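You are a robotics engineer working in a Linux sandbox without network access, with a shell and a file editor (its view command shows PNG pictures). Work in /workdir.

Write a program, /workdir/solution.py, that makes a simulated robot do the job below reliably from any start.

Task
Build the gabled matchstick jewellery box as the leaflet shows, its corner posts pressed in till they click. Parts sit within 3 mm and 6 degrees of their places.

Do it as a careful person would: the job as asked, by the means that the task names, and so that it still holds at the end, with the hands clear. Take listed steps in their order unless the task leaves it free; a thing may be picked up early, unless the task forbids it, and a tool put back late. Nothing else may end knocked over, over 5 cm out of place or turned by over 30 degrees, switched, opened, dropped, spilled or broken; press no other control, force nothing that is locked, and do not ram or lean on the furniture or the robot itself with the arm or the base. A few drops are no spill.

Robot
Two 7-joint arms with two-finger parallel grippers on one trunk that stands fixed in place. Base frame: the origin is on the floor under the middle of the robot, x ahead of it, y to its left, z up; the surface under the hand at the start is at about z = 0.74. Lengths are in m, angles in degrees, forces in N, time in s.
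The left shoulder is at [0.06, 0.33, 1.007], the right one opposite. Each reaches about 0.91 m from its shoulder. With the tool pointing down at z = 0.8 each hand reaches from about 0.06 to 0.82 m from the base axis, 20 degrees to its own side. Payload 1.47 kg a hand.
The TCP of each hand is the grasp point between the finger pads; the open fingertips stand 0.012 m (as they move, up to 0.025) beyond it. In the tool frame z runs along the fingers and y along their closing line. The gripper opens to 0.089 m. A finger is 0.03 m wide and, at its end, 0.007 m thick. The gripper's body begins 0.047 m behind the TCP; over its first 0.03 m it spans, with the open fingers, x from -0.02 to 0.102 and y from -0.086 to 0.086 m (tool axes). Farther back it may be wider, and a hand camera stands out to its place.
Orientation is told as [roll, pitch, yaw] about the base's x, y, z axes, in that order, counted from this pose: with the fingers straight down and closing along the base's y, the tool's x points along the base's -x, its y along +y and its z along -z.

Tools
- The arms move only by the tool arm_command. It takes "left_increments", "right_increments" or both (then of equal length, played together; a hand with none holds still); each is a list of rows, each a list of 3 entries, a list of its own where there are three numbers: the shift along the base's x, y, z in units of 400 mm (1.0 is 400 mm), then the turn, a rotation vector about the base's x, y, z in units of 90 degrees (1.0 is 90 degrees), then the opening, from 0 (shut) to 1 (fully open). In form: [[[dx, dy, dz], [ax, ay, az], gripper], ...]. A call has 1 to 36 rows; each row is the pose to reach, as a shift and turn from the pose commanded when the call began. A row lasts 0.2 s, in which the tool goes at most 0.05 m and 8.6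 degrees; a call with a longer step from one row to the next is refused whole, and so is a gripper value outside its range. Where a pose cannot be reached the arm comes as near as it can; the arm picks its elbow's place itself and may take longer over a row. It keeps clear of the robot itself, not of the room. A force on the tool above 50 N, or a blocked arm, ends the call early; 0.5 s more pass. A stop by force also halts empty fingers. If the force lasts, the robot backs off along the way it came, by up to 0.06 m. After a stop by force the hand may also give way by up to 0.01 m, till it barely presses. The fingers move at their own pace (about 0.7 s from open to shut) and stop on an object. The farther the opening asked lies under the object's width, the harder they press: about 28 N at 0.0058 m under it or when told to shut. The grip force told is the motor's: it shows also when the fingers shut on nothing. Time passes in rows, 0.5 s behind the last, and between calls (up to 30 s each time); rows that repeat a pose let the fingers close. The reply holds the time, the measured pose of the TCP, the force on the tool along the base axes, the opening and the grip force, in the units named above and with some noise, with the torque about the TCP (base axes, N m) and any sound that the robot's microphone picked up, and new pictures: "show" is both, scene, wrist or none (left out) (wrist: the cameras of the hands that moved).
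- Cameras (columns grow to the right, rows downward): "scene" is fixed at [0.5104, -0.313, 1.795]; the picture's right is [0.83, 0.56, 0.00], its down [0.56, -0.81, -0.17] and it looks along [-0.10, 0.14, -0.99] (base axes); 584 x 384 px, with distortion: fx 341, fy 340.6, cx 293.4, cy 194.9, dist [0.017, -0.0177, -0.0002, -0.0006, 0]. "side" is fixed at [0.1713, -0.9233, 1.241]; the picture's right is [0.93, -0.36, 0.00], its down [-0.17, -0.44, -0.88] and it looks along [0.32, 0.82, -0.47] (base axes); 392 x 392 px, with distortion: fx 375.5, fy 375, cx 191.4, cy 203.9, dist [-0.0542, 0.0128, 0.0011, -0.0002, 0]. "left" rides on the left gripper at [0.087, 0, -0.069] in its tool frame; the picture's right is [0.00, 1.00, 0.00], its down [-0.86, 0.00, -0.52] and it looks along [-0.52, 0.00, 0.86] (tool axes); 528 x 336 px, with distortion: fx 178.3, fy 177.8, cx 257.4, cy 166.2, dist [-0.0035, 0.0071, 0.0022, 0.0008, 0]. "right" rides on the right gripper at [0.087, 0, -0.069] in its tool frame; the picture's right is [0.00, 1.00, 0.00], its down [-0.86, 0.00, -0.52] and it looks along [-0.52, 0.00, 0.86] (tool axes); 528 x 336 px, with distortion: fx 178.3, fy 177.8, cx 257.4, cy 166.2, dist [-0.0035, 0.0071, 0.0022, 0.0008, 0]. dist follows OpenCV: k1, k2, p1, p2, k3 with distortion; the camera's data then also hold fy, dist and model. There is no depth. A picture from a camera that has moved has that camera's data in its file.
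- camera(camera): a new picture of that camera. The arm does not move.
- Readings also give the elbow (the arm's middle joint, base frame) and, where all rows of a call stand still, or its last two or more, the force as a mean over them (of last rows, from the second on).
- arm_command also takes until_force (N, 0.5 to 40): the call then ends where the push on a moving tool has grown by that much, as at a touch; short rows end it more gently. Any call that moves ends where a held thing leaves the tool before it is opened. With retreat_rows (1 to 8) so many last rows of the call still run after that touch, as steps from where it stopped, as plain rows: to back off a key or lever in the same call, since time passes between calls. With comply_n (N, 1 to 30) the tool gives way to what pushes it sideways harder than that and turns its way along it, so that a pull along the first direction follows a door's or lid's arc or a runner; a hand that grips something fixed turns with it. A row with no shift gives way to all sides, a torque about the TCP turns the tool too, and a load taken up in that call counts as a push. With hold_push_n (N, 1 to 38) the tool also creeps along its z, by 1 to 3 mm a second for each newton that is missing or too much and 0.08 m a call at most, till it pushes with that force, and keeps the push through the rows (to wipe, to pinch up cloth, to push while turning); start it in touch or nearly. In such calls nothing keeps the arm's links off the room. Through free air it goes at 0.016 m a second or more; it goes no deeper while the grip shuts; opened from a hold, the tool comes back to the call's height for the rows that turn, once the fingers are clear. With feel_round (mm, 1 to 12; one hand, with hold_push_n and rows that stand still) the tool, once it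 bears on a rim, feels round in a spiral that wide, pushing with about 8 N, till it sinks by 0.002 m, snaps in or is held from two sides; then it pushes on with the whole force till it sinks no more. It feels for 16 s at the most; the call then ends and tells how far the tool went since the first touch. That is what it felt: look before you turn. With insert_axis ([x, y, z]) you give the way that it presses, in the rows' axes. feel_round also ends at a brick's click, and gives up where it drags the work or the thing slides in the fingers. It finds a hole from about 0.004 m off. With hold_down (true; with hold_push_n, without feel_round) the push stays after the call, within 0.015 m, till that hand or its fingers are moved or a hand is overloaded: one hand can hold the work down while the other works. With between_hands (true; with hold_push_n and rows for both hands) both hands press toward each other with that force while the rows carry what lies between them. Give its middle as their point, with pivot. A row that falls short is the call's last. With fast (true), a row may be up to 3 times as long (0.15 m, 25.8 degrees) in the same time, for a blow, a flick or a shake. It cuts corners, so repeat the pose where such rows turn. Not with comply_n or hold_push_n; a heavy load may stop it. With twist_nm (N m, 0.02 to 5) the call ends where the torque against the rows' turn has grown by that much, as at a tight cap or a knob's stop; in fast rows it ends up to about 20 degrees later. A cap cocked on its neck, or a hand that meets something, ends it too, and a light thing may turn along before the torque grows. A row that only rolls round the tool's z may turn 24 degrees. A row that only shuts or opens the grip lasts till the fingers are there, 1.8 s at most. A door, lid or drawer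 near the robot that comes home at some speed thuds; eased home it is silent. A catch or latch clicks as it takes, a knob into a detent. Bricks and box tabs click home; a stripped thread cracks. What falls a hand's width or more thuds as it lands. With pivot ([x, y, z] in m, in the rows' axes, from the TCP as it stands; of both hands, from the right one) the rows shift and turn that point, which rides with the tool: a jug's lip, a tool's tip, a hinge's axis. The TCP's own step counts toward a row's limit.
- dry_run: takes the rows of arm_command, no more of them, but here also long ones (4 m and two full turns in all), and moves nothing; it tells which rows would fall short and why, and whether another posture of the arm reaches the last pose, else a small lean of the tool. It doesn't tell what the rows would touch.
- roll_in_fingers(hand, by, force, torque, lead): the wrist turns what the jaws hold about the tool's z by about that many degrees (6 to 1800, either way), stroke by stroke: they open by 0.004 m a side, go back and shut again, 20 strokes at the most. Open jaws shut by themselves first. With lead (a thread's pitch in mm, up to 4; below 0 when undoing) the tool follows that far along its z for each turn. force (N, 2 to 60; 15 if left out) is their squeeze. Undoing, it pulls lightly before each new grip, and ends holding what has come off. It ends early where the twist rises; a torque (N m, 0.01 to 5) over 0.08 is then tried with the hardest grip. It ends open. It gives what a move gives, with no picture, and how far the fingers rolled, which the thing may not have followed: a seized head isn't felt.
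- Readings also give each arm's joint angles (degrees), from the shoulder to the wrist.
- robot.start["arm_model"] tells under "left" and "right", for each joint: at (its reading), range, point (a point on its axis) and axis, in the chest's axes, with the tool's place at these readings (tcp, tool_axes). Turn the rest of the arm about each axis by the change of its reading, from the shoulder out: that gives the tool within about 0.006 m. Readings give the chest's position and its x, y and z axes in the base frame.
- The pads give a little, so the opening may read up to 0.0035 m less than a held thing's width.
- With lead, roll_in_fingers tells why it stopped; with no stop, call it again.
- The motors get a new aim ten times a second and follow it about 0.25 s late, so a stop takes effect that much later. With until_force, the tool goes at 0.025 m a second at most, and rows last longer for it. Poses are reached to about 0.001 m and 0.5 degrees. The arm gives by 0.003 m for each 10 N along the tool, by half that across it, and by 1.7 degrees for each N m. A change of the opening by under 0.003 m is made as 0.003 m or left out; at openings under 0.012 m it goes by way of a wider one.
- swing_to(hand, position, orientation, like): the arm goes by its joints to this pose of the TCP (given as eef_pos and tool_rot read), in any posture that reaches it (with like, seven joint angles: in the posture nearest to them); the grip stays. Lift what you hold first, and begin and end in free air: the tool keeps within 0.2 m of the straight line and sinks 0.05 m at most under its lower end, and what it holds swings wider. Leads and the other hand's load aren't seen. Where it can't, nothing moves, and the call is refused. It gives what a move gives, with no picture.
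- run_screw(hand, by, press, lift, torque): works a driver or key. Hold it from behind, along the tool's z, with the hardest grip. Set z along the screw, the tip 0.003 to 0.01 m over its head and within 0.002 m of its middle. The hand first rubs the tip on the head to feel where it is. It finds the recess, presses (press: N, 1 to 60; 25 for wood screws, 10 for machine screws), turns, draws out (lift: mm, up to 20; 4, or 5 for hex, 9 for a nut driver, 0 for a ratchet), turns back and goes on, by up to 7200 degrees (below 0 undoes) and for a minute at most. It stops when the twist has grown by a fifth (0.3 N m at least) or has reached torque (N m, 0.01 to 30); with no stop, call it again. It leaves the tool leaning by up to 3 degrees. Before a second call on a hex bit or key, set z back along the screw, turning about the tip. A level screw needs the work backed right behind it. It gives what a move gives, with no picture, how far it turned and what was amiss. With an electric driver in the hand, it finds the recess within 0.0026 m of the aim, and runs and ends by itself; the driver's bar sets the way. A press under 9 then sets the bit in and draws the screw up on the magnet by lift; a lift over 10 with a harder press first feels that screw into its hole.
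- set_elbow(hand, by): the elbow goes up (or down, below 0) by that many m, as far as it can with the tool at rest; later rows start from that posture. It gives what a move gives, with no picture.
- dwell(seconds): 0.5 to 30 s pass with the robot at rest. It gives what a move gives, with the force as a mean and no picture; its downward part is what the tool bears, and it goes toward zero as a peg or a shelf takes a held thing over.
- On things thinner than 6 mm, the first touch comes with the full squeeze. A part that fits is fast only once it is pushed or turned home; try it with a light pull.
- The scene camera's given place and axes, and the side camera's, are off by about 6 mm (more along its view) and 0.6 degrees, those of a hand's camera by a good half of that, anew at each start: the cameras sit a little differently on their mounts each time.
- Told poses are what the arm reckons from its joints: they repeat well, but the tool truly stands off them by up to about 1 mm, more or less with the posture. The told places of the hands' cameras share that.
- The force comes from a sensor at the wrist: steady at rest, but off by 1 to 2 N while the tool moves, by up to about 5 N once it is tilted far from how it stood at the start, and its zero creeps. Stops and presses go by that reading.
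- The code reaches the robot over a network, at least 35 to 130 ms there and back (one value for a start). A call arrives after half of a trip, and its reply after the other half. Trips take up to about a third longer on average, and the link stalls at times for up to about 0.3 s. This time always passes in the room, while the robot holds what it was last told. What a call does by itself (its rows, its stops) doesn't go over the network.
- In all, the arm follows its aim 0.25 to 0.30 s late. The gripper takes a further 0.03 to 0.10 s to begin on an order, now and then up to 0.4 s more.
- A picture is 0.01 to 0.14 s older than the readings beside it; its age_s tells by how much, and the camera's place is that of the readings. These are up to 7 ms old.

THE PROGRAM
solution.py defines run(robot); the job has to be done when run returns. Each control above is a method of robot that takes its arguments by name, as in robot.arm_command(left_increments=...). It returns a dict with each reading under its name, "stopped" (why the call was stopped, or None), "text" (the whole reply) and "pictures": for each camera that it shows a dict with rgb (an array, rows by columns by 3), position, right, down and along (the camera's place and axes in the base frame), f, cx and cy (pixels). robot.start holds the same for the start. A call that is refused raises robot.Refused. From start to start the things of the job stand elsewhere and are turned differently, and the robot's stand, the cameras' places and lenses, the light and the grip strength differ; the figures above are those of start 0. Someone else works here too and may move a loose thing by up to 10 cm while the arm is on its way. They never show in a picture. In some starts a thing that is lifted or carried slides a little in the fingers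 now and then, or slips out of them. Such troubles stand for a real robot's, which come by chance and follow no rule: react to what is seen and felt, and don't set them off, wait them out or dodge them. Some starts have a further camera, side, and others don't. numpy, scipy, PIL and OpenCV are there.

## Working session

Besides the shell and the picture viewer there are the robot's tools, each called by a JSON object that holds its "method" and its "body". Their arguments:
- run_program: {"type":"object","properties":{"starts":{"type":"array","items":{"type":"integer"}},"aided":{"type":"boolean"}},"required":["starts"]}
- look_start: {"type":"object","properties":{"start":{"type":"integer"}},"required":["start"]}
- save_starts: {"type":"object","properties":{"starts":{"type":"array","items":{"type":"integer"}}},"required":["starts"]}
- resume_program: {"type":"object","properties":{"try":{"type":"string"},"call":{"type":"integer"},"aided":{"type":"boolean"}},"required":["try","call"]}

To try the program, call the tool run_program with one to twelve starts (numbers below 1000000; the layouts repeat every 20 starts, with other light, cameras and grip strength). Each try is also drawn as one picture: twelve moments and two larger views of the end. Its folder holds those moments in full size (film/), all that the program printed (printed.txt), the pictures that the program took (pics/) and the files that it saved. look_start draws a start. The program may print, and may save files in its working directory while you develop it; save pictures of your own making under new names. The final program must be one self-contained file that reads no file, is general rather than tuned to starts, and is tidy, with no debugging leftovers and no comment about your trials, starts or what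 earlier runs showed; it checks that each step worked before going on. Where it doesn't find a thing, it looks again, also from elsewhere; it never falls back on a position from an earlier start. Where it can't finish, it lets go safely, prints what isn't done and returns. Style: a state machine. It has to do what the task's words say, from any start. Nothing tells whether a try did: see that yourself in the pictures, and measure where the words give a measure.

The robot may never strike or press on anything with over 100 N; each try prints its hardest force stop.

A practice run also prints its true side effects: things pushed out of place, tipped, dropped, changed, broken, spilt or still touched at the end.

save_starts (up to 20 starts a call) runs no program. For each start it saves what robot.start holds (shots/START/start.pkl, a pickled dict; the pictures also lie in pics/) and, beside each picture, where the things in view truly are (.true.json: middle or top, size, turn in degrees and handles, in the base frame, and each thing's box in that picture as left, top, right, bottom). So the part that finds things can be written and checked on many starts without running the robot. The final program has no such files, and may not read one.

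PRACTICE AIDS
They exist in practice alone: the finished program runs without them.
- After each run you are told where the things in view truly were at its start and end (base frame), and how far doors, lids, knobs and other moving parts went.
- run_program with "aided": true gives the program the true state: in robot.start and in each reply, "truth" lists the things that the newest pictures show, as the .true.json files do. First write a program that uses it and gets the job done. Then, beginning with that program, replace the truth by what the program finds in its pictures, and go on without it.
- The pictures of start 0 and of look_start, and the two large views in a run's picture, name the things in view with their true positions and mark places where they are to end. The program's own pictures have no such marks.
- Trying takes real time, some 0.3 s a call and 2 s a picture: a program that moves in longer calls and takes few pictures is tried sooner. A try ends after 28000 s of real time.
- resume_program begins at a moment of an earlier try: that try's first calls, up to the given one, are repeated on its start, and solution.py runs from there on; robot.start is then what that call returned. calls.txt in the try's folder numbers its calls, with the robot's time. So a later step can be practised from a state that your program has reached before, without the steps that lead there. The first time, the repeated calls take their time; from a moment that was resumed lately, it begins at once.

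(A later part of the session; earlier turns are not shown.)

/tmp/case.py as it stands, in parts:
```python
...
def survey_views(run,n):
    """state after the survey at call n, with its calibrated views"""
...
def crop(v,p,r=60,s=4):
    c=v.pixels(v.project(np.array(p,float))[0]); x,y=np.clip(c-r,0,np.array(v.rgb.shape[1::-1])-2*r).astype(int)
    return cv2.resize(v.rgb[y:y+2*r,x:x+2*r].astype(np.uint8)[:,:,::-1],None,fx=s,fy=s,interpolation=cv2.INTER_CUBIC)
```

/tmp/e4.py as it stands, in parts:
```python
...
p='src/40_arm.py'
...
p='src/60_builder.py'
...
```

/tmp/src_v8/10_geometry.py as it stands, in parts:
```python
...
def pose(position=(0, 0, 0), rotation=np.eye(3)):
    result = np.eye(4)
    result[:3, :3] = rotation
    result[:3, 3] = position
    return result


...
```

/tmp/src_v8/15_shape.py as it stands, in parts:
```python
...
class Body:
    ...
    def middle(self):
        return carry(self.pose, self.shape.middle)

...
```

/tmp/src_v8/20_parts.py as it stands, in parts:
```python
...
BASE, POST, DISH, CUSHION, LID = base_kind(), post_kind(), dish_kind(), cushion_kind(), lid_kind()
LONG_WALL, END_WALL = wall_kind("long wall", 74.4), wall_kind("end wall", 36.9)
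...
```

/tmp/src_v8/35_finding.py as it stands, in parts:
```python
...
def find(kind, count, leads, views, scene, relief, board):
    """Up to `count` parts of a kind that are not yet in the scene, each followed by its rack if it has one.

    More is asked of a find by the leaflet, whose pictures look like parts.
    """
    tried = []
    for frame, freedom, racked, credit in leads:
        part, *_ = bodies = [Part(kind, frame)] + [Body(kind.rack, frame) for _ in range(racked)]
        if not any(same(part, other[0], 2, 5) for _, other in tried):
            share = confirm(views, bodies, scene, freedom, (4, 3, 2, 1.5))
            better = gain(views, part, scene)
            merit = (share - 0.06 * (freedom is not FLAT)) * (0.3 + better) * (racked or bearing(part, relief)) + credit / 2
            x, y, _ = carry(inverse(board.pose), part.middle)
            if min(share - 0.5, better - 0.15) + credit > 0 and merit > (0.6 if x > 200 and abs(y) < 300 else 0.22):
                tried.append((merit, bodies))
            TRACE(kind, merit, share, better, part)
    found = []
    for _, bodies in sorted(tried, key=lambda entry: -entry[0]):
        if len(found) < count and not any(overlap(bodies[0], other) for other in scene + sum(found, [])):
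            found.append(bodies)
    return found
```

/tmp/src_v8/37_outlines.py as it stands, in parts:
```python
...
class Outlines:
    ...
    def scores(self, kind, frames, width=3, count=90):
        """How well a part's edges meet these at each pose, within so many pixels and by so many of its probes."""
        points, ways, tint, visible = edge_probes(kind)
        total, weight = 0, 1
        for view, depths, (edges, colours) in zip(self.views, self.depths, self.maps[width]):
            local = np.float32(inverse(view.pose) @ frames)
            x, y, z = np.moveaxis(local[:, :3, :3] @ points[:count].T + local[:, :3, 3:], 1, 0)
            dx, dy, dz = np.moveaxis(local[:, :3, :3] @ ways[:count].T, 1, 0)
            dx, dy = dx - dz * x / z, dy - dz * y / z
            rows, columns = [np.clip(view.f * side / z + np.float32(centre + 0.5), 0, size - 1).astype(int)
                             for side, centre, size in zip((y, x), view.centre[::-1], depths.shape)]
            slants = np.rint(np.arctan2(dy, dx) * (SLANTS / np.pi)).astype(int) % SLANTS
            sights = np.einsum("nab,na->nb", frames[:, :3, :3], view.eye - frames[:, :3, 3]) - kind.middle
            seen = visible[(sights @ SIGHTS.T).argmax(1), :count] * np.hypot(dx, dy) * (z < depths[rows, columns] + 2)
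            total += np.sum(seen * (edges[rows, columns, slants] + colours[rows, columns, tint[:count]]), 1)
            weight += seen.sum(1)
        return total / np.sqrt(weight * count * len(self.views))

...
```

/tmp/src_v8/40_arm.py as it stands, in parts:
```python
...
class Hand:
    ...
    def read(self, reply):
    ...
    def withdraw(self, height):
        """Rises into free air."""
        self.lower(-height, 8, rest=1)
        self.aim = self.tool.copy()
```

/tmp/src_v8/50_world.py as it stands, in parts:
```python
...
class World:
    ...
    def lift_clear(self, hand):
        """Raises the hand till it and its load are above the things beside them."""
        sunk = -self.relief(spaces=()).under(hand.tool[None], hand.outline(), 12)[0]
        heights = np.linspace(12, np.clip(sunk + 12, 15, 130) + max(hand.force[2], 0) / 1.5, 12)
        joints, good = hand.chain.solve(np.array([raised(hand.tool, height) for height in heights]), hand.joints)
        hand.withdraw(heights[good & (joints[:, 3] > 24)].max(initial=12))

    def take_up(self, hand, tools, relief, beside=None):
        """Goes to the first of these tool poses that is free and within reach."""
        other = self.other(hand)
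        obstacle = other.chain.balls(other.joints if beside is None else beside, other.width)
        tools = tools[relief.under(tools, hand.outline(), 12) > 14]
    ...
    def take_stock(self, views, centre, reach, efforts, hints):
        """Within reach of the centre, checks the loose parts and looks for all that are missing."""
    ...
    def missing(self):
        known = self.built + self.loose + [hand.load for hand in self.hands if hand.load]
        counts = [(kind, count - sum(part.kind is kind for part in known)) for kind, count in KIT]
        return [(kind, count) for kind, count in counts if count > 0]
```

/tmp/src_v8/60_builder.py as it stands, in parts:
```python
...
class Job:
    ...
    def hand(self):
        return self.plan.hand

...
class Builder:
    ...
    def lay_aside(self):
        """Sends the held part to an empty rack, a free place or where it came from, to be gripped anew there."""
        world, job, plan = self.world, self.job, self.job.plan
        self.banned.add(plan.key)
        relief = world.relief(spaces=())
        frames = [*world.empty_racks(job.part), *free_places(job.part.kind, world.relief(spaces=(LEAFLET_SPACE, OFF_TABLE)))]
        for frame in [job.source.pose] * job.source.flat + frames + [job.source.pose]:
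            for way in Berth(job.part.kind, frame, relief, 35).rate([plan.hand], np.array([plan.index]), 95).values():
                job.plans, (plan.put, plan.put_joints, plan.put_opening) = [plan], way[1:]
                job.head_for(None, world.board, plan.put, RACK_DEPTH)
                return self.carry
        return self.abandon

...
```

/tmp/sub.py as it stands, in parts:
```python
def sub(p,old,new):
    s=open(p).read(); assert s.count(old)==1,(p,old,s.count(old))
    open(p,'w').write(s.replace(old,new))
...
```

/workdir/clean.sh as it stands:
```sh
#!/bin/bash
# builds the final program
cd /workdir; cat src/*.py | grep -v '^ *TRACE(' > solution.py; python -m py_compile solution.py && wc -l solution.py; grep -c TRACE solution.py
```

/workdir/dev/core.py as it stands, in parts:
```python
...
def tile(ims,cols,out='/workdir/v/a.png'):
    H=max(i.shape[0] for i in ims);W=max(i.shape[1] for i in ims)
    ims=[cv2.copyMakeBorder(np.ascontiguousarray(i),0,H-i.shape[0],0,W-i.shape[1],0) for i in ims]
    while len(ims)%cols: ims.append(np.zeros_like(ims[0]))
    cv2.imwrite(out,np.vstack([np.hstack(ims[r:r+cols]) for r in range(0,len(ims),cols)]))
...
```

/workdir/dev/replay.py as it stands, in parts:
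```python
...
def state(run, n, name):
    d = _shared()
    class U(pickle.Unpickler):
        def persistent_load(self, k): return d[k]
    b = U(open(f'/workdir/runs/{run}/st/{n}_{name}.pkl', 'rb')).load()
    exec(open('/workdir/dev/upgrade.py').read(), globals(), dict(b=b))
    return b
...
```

```bash
cd /workdir; python - <<'E'
exec(open('/tmp/sub.py').read())
sub('src/60_builder.py','[job.source.pose] * job.source.flat + frames','[job.source.pose] * bool(job.source.flat) + frames')
sub('src/37_outlines.py','''            dx, dy, dz = np.moveaxis(local[:, :3, :3] @ ways[:count].T, 1, 0)
''','''            dx, dy, dz = np.moveaxis(local[:, :3, :3] @ ways[:count].T, 1, 0)
            z = np.where(z > 20, z, np.float32(1e6))
''')
E
grep -n "\] \* " src/*.py | cut -c1-170; grep -n "def flat" -A6 src/*.py; grep -n "def level" -A4 src/*.py
cat > /tmp/c5.py <<'E'
exec(open('/tmp/case.py').read())
run='031_start124'
b=state(run,53,'search'); print([(p.kind.name,p.middle.round().tolist()) for p in b.world.loose if p.kind in (LONG_WALL,END_WALL)], [(k.name,c) for k,c in b.world.missing()])
b,vs=survey_views(run,0); w=b.world; print(len(vs))
w.loose,w.built,w.racks=[],[],[]
def TRACE(tag,*a):
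    if tag in (LONG_WALL,END_WALL): print(tag.name,'merit %.2f share %.2f gain %.2f'%a[:3],a[3].middle.round(1))
t=time.time()
w.take_stock(vs,w.board.pose[:3,3],np.array([225,530]),range(1),[])
print(time.time()-t,[(p.kind.name,p.middle.round().tolist()) for p in w.loose if p.kind in (LONG_WALL,END_WALL)], [(k.name,c) for k,c in w.missing()])
tile([crop(v,(570,345,790),75,3) for v in vs[:6]],3)
E
python /tmp/c5.py
```

```text
src/10_geometry.py:120:        levels = np.array([(d - n[0] * xs[:, None] - n[1] * ys) / u for n, d, u in zip(normals, offsets, upward)])
src/30_vision.py:117:    points = ends[edge, 0] + share[:, None] * along
src/30_vision.py:131:    normal = tangent[:, ::-1] * (1, -1)
src/30_vision.py:135:    lit = view.colours(places[:, None] + PROFILE[WINDOW, None] * normal[:, None]).mean((1, 2))
src/30_vision.py:138:    expected = np.diff(expected, axis=1)[:, WINDOW] * np.hanning(16)[1:-1, None] ** 0.5
src/30_vision.py:148:    across = (np.arange(-7 - half, 8 + half)[:, None] * 0.5 + 0.25) * normal[:, None]
src/30_vision.py:156:    merit = np.where(peak, likeness[:, 1:-1] * nearness, -1)
src/30_vision.py:191:                result += np.c_[slope @ frame[:3, :3], moment @ frame[:3, :3]] * (1 if mover is match["body"] else -1)
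src/35_finding.py:92:            barest = cv2.erode((tint[..., BARE] * (weight > 0)).astype(np.float32), np.ones((3, 3)))
src/35_finding.py:253:    points = (eyes[:, None] + rays[:, None] * np.arange(80, 420, 2)[:, None]).reshape(-1, 3)
src/35_finding.py:267:    points = spot - frames[:, None, :, 2] * np.linspace(8, 68, 11)[:, None]
src/37_outlines.py:33:    points, normals = starts[edges] + spans[edges] * random.uniform(0.1, 0.9, (400, 1)), kind.edge_normals[edges]
src/37_outlines.py:37:    hidden = kind.holds(points[:, None] + SIGHTS[:, None, None] * np.geomspace(1, 60, 20)[:, None], -0.1).any(-1)
src/37_outlines.py:50:            known = cv2.dilate(np.dstack([edge_strengths(colour), tints(colour)[..., :BARE] * np.float32([0, 1, 1])]), np.ones((3, 3)))
src/37_outlines.py:72:            seen = visible[(sights @ SIGHTS.T).argmax(1), :count] * np.hypot(dx, dy) * (z < depths[rows, columns] + 2)
src/37_outlines.py:109:            rotations = spins(steps[:, 3:] * 110 / np.linalg.norm(kind.high - kind.low)) @ frames[:, :3, :3] @ flips
src/40_arm.py:9:ARM_RADII = np.r_[[90] * 6, 80, 75, 75, 65, 55, [50] * 4]
src/40_arm.py:77:        turns = Rotation.from_rotvec(((joints - self.at)[..., None] * self.axes).reshape(-1, 3), degrees=True)
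src/40_arm.py:96:                                                 np.sum(now[:, :3, 1] * tools[:, :3, 1], 1)))
src/40_arm.py:111:            change = (slopes @ np.linalg.solve(damped, error[..., None]))[..., 0] * freedom
src/40_arm.py:130:        return (np.linalg.norm(offsets, axis=-1) - ([145] * 4 + [245] * 2)).min(1)
src/40_arm.py:214:        path += path[-1:] * rest
src/45_space.py:101:            return [(tops[0][k], first[k])] + [(halfway[k], middle[k])] * (not direct) + [(tops[1][k], last[k])]
src/48_shove.py:71:    normal = part.pose[:3, thin] * np.sign(part.pose[2, thin])
src/48_shove.py:79:        shape, closing = gripper(opening), part.pose[:3, axis] * flip
src/48_shove.py:83:        tool = pose(part.middle + part.pose[:3, along] * share * size[along] - tips.mean(0), axes)
src/48_shove.py:123:            start = part.middle + way * (rear - back) - axes[:, 2] * shut.tip
src/50_world.py:282:        down = unit(-hand.tool[2, :3] * (1, 0, 1))
src/50_world.py:284:        guesses = [(drop, 0, 0) for drop in drops] + [(0, 4, 0), (0, -4, 0), (0, 0, 4), (0, 0, -4)] * (not firm)
src/60_builder.py:354:        job.watchers = [hand] + [world.other(hand)] * world.watch(hand, job.goal, job.attempts > 0)
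src/60_builder.py:495:        for frame in [job.source.pose] * bool(job.source.flat) + frames + [job.source.pose]:
src/20_parts.py:35:    def flat(self):
src/20_parts.py-36-        """Whether it lies level, the usual way up."""
src/20_parts.py-37-        return (self.pose @ self.kind.likes)[:, 2, 2].max() > 0.998
src/20_parts.py-38-
src/20_parts.py-39-    @property
src/20_parts.py-40-    def level(self):
src/20_parts.py-41-        """Whether it lies level on any of its sides."""
--
src/45_space.py:49:    def flat_room(self):
src/45_space.py-50-        """For each cell of the bare mat or table, how far it is to a step."""
src/45_space.py-51-        return sum(self.room(np.abs(self.heights - level) < 0.5) for level in (TABLE_HEIGHT, BOARD_HEIGHT))
src/45_space.py-52-
src/45_space.py-53-    def widened(self, margin):
src/45_space.py-54-        if margin not in self.grown:
src/45_space.py-55-            form = cv2.MORPH_ELLIPSE if margin < 10 else cv2.MORPH_RECT
src/20_parts.py:40:    def level(self):
src/20_parts.py-41-        """Whether it lies level on any of its sides."""
src/20_parts.py-42-        return max((self.pose @ self.kind.likes)[:, 2, :3].dot(rest[2]).max() for rest in self.kind.rests) > 0.998
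src/20_parts.py-43-
src/20_parts.py-44-
--
src/45_space.py:29:    def levels(self, centre, reach):
src/45_space.py-30-        """The heights round a spot that offer the most room to lie on."""
src/45_space.py-31-        first, last = np.clip([centre[:2] - reach - self.ORIGIN, centre[:2] + reach - self.ORIGIN], 0, self.SIZE).astype(int)
src/45_space.py-32-        heights = self.heights[first[0]:last[0], first[1]:last[1]].ravel()
src/45_space.py-33-        levels = [TABLE_HEIGHT, BOARD_HEIGHT]
[('long wall', [627.0, 346.0, 788.0]), ('long wall', [533.0, 328.0, 788.0]), ('end wall', [581.0, 384.0, 788.0])] [('end wall', 1)]
12
long wall merit 0.75 share 0.61 gain 0.93 [580.3 345.8 788.3]
long wall merit 1.19 share 0.96 gain 0.94 [627.2 346.1 788.3]
long wall merit 0.75 share 0.80 gain 0.64 [533.1 327.7 788.2]
long wall merit 0.70 share 0.74 gain 0.64 [533.1 364.4 788.2]
long wall merit 0.14 share 0.16 gain 0.63 [379.4 346.7 788.3]
long wall merit 0.69 share 0.74 gain 0.64 [533.1 364.3 788.2]
end wall merit 0.57 share 0.46 gain 0.94 [580.1 307.6 788.3]
end wall merit 0.89 share 0.71 gain 0.96 [580.6 384.1 788.3]
end wall merit 0.58 share 0.47 gain 0.94 [580.2 341.1 788.3]
end wall merit 0.18 share 0.19 gain 0.66 [367.1 309.  788.3]
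end wall merit 0.20 share 0.25 gain 0.48 [367.  427.2 788.3]
end wall merit 0.19 share 0.21 gain 0.62 [379.6 316.4 788.3]
end wall merit 0.62 share 0.50 gain 0.95 [580.3 358.4 788.3]
36.07033133506775 [('long wall', [627.0, 346.0, 788.0]), ('long wall', [533.0, 328.0, 788.0]), ('end wall', [581.0, 384.0, 788.0])] [('end wall', 1)]
```

View /workdir/v/a.png

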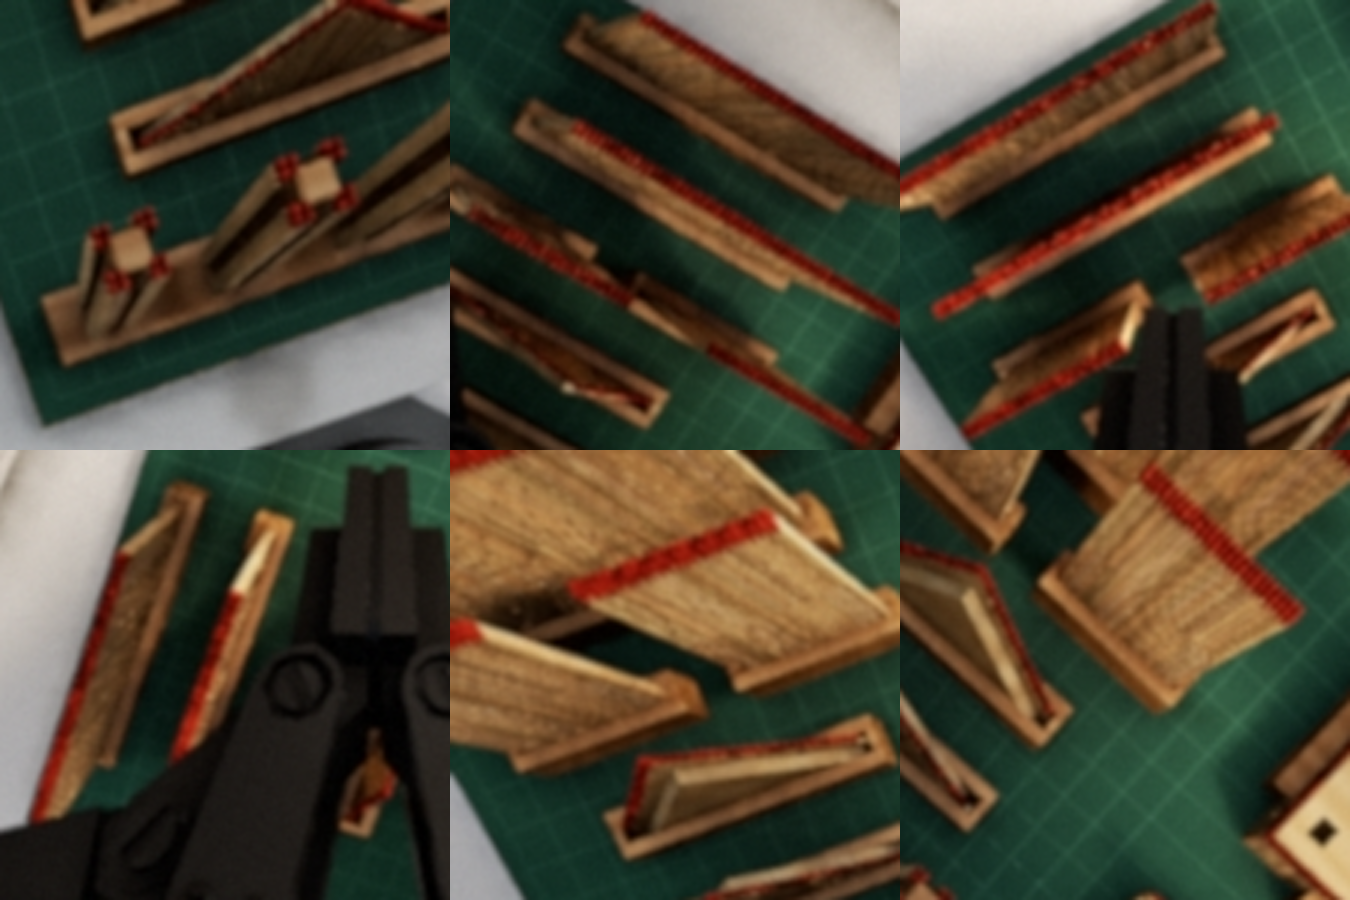

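```bash
cd /workdir; sed -n 1,112p src/20_parts.py
```

```text
# --------------------------------------------------------------------------
# The kit. Each part is drawn as it sits in the box, with y along the box.
# --------------------------------------------------------------------------

class Kind(Shape):
    """A sort of part.

    likes:   rotation vectors that, about its middle, leave it the same
    twins:   moves after which it looks much the same, but is not
    rests:   rotation vectors that lay it as it can lie, the usual way first
    pinches: where the fingers can take it: closing axis, the solid they press on, a point to aim at,
             and the frame of these if it is not the part's own
    stroke:  how far it goes straight down into its seat
    """

    def __init__(self, name, solids, likes=(), twins=(), rests=(), pinches=(), stroke=0.0, rack=None):
        super().__init__(solids, spacing=3.0)
        self.name, self.stroke, self.rack = name, stroke, rack
        self.pinches = [(*pinch, np.eye(4))[:4] for pinch in pinches]
        self.likes = np.array([pose(self.middle - turn(v) @ self.middle, turn(v)) for v in [(0, 0, 0), *likes]])
        self.twins = np.array([np.eye(4), *twins])
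        self.rests = [turn(v) for v in [(0, 0, 0), *rests]]


class Part(Body):
    def __init__(self, kind, frame):
        super().__init__(kind, frame)
        self.kind = kind
        self.vague = False
        self.seat = None

    @property
    def flat(self):
        """Whether it lies level, the usual way up."""
        return (self.pose @ self.kind.likes)[:, 2, 2].max() > 0.998

    @property
    def level(self):
        """Whether it lies level on any of its sides."""
        return max((self.pose @ self.kind.likes)[:, 2, :3].dot(rest[2]).max() for rest in self.kind.rests) > 0.998


def rack(length, slot, width, height):
    return Shape(repeated([box(length + 5, (slot, width), (0, height), BEECH),
                           box((length + 0.7, length + 5), slot, (0, height), BEECH)], 180))


def base_kind():
    body = (-16, 0)
    ends = [box(58.7, (85.2, 96.1), body, WOOD), box(37.3, (74.8, 85.2), body, WOOD),
            box(25.5, (64.6, 74.8), body, WOOD), box(25.5, (22.4, 29.3), body, WOOD),
            box(60.3, (96.1, 97.7), (-3.5, -0.4), RED), box(60.3, (96.1, 97.7), (-16, -3.5), WOOD),
            box(58.7, (74.8, 85.2), (-16, -9.5), DARK), box(36.4, (98.3, 110.3), (-16, -7), BEECH)]
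    sides = [box((25.5, 58.7), 74.8, body, WOOD), *mirrored([box((47.7, 58.7), (74.8, 85.2), body, WOOD)], 1),
             box((58.7, 60.3), 96.1, (-3.5, -0.4), RED), box((58.7, 60.3), 96.1, (-16, -3.5), WOOD),
             box((60.7, 72.6), 58.8, (-16, -7), BEECH)]
    return Kind("base", repeated(ends + sides, 180) + [box(25.5, 64.6, (-16, -10), WOOD)], likes=[EZ * 180])


def post_kind():
    corner = (3.25, 8.9)
    solids = repeated([box(corner, corner, (0, 71.3), WOOD), box(corner, corner, (71.3, 74.2), RED)], 90, 180, 270)
    solids += [box(5, 5, (0, 73.4), WALNUT), box(5, 5, (73.4, 74.4), BEECH), box(4.85, 4.85, (-7.8, 0), WALNUT),
               Solid(*[[(s, s, z), (-s, s, z), (-s, -s, z), (s, -s, z)] for s, z in ((4.85, -7.8), (3.7, -9))], WALNUT)]
    return Kind("post", solids, likes=[EZ * 90, EZ * 180, EZ * 270], rests=[EX * 90],
                pinches=[(0, box(9, 9, (0, 72), WOOD), (0, 0, 52))], stroke=9,
                rack=Shape([box(14.3, 26, (-10, 0), BEECH)]))


def wall_kind(name, length):
    solids = [box(length, 2.5, zs, paint) for zs, paint in (((0, 3), RED), ((3, 71.6), WOOD), ((71.6, 74.6), RED))]
    face, whole = box(length, 2.5, (3, 72), WOOD), box(length, 2.5, (0, 74.6), WOOD)
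    pinches = [(1, face, (x * length, 0, 58)) for x in (0, 0.3, 0.6)] + [(1, face, (length - 8, 0, z)) for z in (37, 60)]
    pinches += [(2, whole, (0, 0, 37))]
    pinches += [(2, whole, (35, 0, 37))] if length > 40 else [(0, whole, (0, 0, z)) for z in (37, 54)]
    return Kind(name, solids, likes=[EX * 180, EY * 180, EZ * 180], rests=[EX * 90], pinches=pinches, stroke=75,
                rack=rack(length, 3.2, 9.3, 11.7))


def dish_kind():
    solids = [box(22.7, 14.7, (0, 1), WOOD), box(22.7, 14.7, (1, 8.2), BLUE)]
    for zs, paint in (((0, 20.6), WOOD), ((20.6, 23.5), BLUE)):
        solids += repeated([box((22.7, 24.9), 16.9, zs, paint), box(22.7, (14.7, 16.9), zs, paint)], 180)
    body = box(25, 17, (0, 23), WOOD)
    return Kind("dish", solids, likes=[EZ * 180], rests=[EX * 90, EY * 90, EX * 180],
                pinches=[(0, body, (0, 0, 16)), (1, body, (0, 0, 16))], stroke=10)


def cushion_kind():
    body = box(25, 22, (0, 19.8), WALNUT)
    return Kind("cushion", [body, box(22.5, 19.5, (19.8, 22.4), VELVET)], likes=[EZ * 180],
                rests=[EX * 90, EY * 90, EX * 180], pinches=[(0, body, (0, 0, 16)), (1, body, (0, 0, 16))], stroke=10)


def lid_kind():
    handle = box(7, 27.5, (5, 32.7), BEECH)
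    halves = [box((64, 65.7), 98.3, (0, 10), WOOD), box((65.7, 67.9), 98.3, (0, 8), WOOD),
              box((65.7, 67.9), 98.3, (8, 10.9), RED),
              box(30, (64.8, 68.7), (5, 12.5), BEECH), box(30, (79.1, 83), (5, 12.5), BEECH)]
    return Kind("lid", [box(64, 98.3, (0, 5), WOOD), box(39.2, 70.2, (-4, 0), WOOD), handle] + repeated(halves, 180),
                likes=[EZ * 180], rests=[EY * 155], stroke=4,
                pinches=[(0, handle, (0, 0, 20)), (2, box((62, 68), 60, (0, 10.5), WOOD), (64, 0, 5.2))])


def gable_kind():
    fan = (1.9, 4.6)
    backing = [(-56.2, 0), (56.2, 0), (56.2, 2.8), (0, 42.3), (-56.2, 2.8)]
    solids = [prism([(-63.4, 0), (63.4, 0), (63.4, 6.5), (0, 50.8), (-63.4, 6.5)], 1, fan, WOOD),
              prism(backing, 1, (-4.6, 1.9), WOOD),
              *mirrored([prism([(63.4, 6.5), (63.4, 9), (0, 53.3), (0, 50.8)], 1, fan, RED)], 0)]
```

```bash
cd /workdir; python - <<'E'
exec(open('/tmp/sub.py').read())
sub('src/35_finding.py','''    More is asked of a find by the leaflet, whose pictures look like parts.
''','''    More is asked of a find by the leaflet, whose pictures look like parts, and of a long wall in its rack,
    which two end walls in line look like.
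''')
sub('src/35_finding.py','''            if min(share - 0.5, better - 0.15) + credit > 0 and merit > (0.6 if x > 200 and abs(y) < 300 else 0.22):
''','''            least_gain = 0.76 if racked and kind is LONG_WALL else 0.15
            least_merit = 0.6 if x > 200 and abs(y) < 300 else 0.22
            if min(share - 0.5, better - least_gain) + credit > 0 and merit > least_merit:
''')
sub('src/50_world.py','''        hand.withdraw(heights[good & (joints[:, 3] > 24)].max(initial=12))
''','''        try:
            hand.withdraw(heights[good & (joints[:, 3] > 24)].max(initial=12))
        except Balked:
            if hand.reply["stopped"]:
                raise
''')
E
cat > /tmp/c5.py <<'E'
exec(open('/tmp/case.py').read())
KIT=((LID,1),(BASE,1),(LONG_WALL,2),(END_WALL,2))
for run in sys.argv[1:]:
    b,vs=survey_views(run,0); w=b.world
    w.loose,w.built,w.racks=[],[],[]; log=[]
    def TRACE(tag,*a):
        if tag is LONG_WALL and a[1]>0.4: log.append('%d:%.2f/%.2f'%(a[3].middle[0]-w.board.pose[0,3],a[1],a[2]))
    w.take_stock(vs,w.board.pose[:3,3],np.array([225,530]),range(1),[])
    print(run,*log,'|',[(p.kind.name[0],int(p.middle[0]-w.board.pose[0,3])) for p in w.loose if p.kind in (LONG_WALL,END_WALL)], [(k.name,c) for k,c in w.missing()],flush=True)
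E
(python /tmp/c5.py 031_start124 031_start120 031_start121 031_start126 031_start127 030_start60 030_start63 030_start65 > /tmp/o0.txt 2>&1 & python /tmp/c5.py 031_start131 031_start135 031_start139 030_start67 030_start69 030_start71 030_start77 030_start78 > /tmp/o1.txt 2>&1; wait); cat /tmp/o0.txt /tmp/o1.txt
```

```text
031_start124 82:0.61/0.93 129:0.96/0.94 35:0.80/0.64 35:0.74/0.64 35:0.74/0.64 | [('l', 129), ('l', 82), ('e', 35), ('e', 35)] []
031_start120 82:0.95/0.93 129:0.98/0.95 35:0.70/0.56 35:0.73/0.60 | [('l', 129), ('l', 82), ('e', 35), ('e', 35)] []
031_start121 82:0.89/0.89 129:0.98/0.92 35:0.77/0.55 35:0.74/0.56 | [('l', 129), ('l', 82), ('e', 35), ('e', 35)] []
031_start126 82:0.89/0.93 129:0.99/0.93 35:0.82/0.58 35:0.85/0.56 35:0.85/0.56 | [('l', 129), ('l', 82), ('e', 35), ('e', 35)] []
031_start127 82:0.92/0.84 129:0.98/0.94 35:0.80/0.64 35:0.74/0.66 35:0.71/0.45 | [('l', 129), ('l', 82), ('e', 35), ('e', 35)] []
030_start60 82:0.95/0.94 129:0.99/0.95 35:0.82/0.62 35:0.83/0.60 | [('l', 129), ('l', 82), ('e', 35), ('e', 35)] []
030_start63 83:0.91/0.91 130:0.98/0.93 36:0.77/0.57 36:0.75/0.57 36:0.69/0.39 83:0.91/0.91 | [('l', 130), ('l', 83), ('e', 35), ('e', 36)] []
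030_start65 82:0.94/0.91 130:0.97/0.95 36:0.73/0.58 36:0.69/0.59 | [('l', 130), ('l', 82), ('e', 36), ('e', 36)] []
031_start131 82:0.87/0.92 129:0.97/0.95 35:0.79/0.61 35:0.78/0.58 | [('l', 129), ('l', 82), ('e', 36), ('e', 35)] []
031_start135 82:0.94/0.89 36:0.66/0.63 129:0.95/0.93 36:0.64/0.65 | [('l', 129), ('l', 82), ('e', 36), ('e', 35)] []
031_start139 82:0.97/0.89 129:0.99/0.94 36:0.77/0.60 36:0.74/0.58 36:0.71/0.36 | [('l', 129), ('l', 82), ('e', 36), ('e', 35)] []
030_start67 82:0.96/0.91 129:0.90/0.94 35:0.75/0.59 35:0.75/0.59 | [('l', 82), ('l', 129), ('e', 35), ('e', 35)] [('base', 1)]
030_start69 82:0.97/0.88 129:0.98/0.94 35:0.72/0.59 35:0.75/0.61 | [('l', 129), ('l', 82), ('e', 36), ('e', 35)] []
030_start71 82:0.90/0.91 129:0.98/0.90 35:0.70/0.56 35:0.74/0.52 82:0.90/0.91 | [('l', 129), ('l', 82), ('e', 35), ('e', 35)] []
030_start77 82:0.98/0.90 129:0.98/0.95 35:0.71/0.55 36:0.71/0.60 | [('l', 129), ('l', 82), ('e', 35), ('e', 35)] []
030_start78 83:0.96/0.90 130:0.98/0.94 36:0.71/0.58 36:0.72/0.62 | [('l', 130), ('l', 83), ('e', 36), ('e', 36)] []
```

```bash
cd /workdir; ./clean.sh; python -m pyflakes solution.py 2>&1 | head; awk 'length>120{print FILENAME":"FNR": "length}' solution.py | wc -l; for f in src/*.py; do grep -v '^ *TRACE(' $f | awk -v f=$f 'length>120{print f": "$0}'; done; cat src/00_head.py; grep -n "#" solution.py | grep -v "# ----" | cut -c1-150
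```

```text
2882 solution.py
0
python3.13: No module named pyflakes
25
src/20_parts.py:     pinches = [(1, face, (x * length, 0, 58)) for x in (0, 0.3, 0.6)] + [(1, face, (length - 8, 0, z)) for z in (37, 60)]
src/35_finding.py:     for rest, tilt in itertools.product(kind.rests, np.vstack([np.outer((30, -30, 60, -60), axis) for axis in (EX, EY)])):
src/35_finding.py:     sheets = [(view.eye, rays, unit(np.cross(*rays))) for view, red in zip(views, reds) for rays in red_streaks(view, red)]
src/35_finding.py:     for _, rod in sorted(rods, key=lambda entry: -sum(size for size, other in rods if agree(entry[1], other)) - entry[0]):
src/35_finding.py:         field = cv2.GaussianBlur(np.dstack([right ** 2 - down ** 2, 2 * right * down, right ** 2 + down ** 2]), (0, 0), 2.5)
src/35_finding.py:         cosine, sine, size = cv2.split(cv2.remap(field, (places + view.centre).astype(np.float32), None, cv2.INTER_LINEAR))
src/35_finding.py:             merit = (share - 0.06 * (freedom is not FLAT)) * (0.3 + better) * (racked or bearing(part, relief)) + credit / 2
src/37_outlines.py:         along, across = [np.sum(cv2.filter2D(x * right + y * down, -1, stroke / stroke.sum()) ** 2, -1) for x, y in axes.T]
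src/37_outlines.py:             known = cv2.dilate(np.dstack([edge_strengths(colour), tints(colour)[..., :BARE] * np.float32([0, 1, 1])]), np.ones((3, 3)))
src/37_outlines.py:             return frames[np.sort(np.unique(np.rint(marks / niche) @ 97.0 ** np.arange(5), return_index=True)[1])[:count]]
src/37_outlines.py:             frames = posed(spins(EZ * random.uniform(0, 360, (size, 1))) @ spins(tilts) @ random.choice(kind.rests, size),
src/37_outlines.py:             pool = best(posed(rotations, carry_all(frames, kind.middle[None])[:, 0] + steps[:, :3]), width, 90, count, niche)
src/37_outlines.py:         return [Lead(part.pose, credit=np.clip(4 * self.scores(kind, part.pose[None])[0] - 0.5, 0, 0.25)) for part in chosen]
src/45_space.py:         first, last = np.clip([centre[:2] - reach - self.ORIGIN, centre[:2] + reach - self.ORIGIN], 0, self.SIZE).astype(int)
src/47_grasp.py:         self.usable = (self.leans < 95) & (tilted | (np.abs(self.frames[:, 2, :3] @ self.grips.tools[:, :3, 1].T) < 0.32))
src/48_shove.py:             for x, y, z in zip(*np.add(ground.cells(points), 600 + states[0, 0, 0, 1:, None].astype(int)), points[:, 2]):
src/48_shove.py:         return np.array([pose(part.middle + (x, y, 0) - spin @ part.middle, spin) for (_, x, y), spin in zip(chosen, spins)])
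src/48_shove.py:             path[:, 2, 3] += max(1.5 - relief.under(path, shut.fingers, 2).min(), 4 - relief.under(path, shut.bulk, 6).min())
src/50_world.py:                 views.append(self.look_down(hand, np.array([500, hand.side * 200, BOARD_HEIGHT]), 180, 450, self.airspace()))
src/50_world.py:             stations = ((-170, 400, -20), (50, 400, 30), (80, 230, -30), (60, 70, -70), (-140, 70, -20), (-150, 240, 40))
src/60_builder.py:         return carry(self.hand.seen @ self.hand.in_hand, self.part.kind.middle) - carry(self.goal, self.part.kind.middle)
src/60_builder.py:         world.take_stock(views, world.board.pose[:3, 3], np.array([225, 530]), range(min(self.surveys, 3)), self.likely())
src/60_builder.py:         for frame in [*world.empty_racks(part), *free_places(part.kind, world.relief(part, (LEAFLET_SPACE, OFF_TABLE)))]:
src/60_builder.py:             other.vague |= not other.flat and part.kind.holds(carry(inverse(part.pose) @ other.pose, other.kind.skin), 6).any()
src/60_builder.py:         frames = [*world.empty_racks(job.part), *free_places(job.part.kind, world.relief(spaces=(LEAFLET_SPACE, OFF_TABLE)))]
import collections
import contextlib
import functools
import itertools

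import cv2
import numpy as np
from scipy import ndimage, sparse
from scipy.spatial import ConvexHull
from scipy.spatial.transform import Rotation


14:# Poses and solids. Lengths are in mm, angles in degrees, poses are 4 x 4.
218:# Paints, with their colours on faces that look up and on upright faces.
228:# The kit. Each part is drawn as it sits in the box, with y along the box.
412:# Pictures: drawing the models, matching their edges, fitting poses.
656:# Finding parts: several pictures vote on what fills each small cube of space.
664:# A pose in which a part may lie: how it is free to move, whether it is in its rack, and what else speaks for it.
1025:# Finding a part that lies on wood of its own colour, by its edges alone.
1140:# The arms.
1462:# Free space.
1564:# Choosing a grip that works both where a part lies and where it is to go.
1814:# Moving a part that cannot be gripped where it lies.
1948:# What the robot knows of its table, and how it looks and moves about there.
2365:# The state machine.
```

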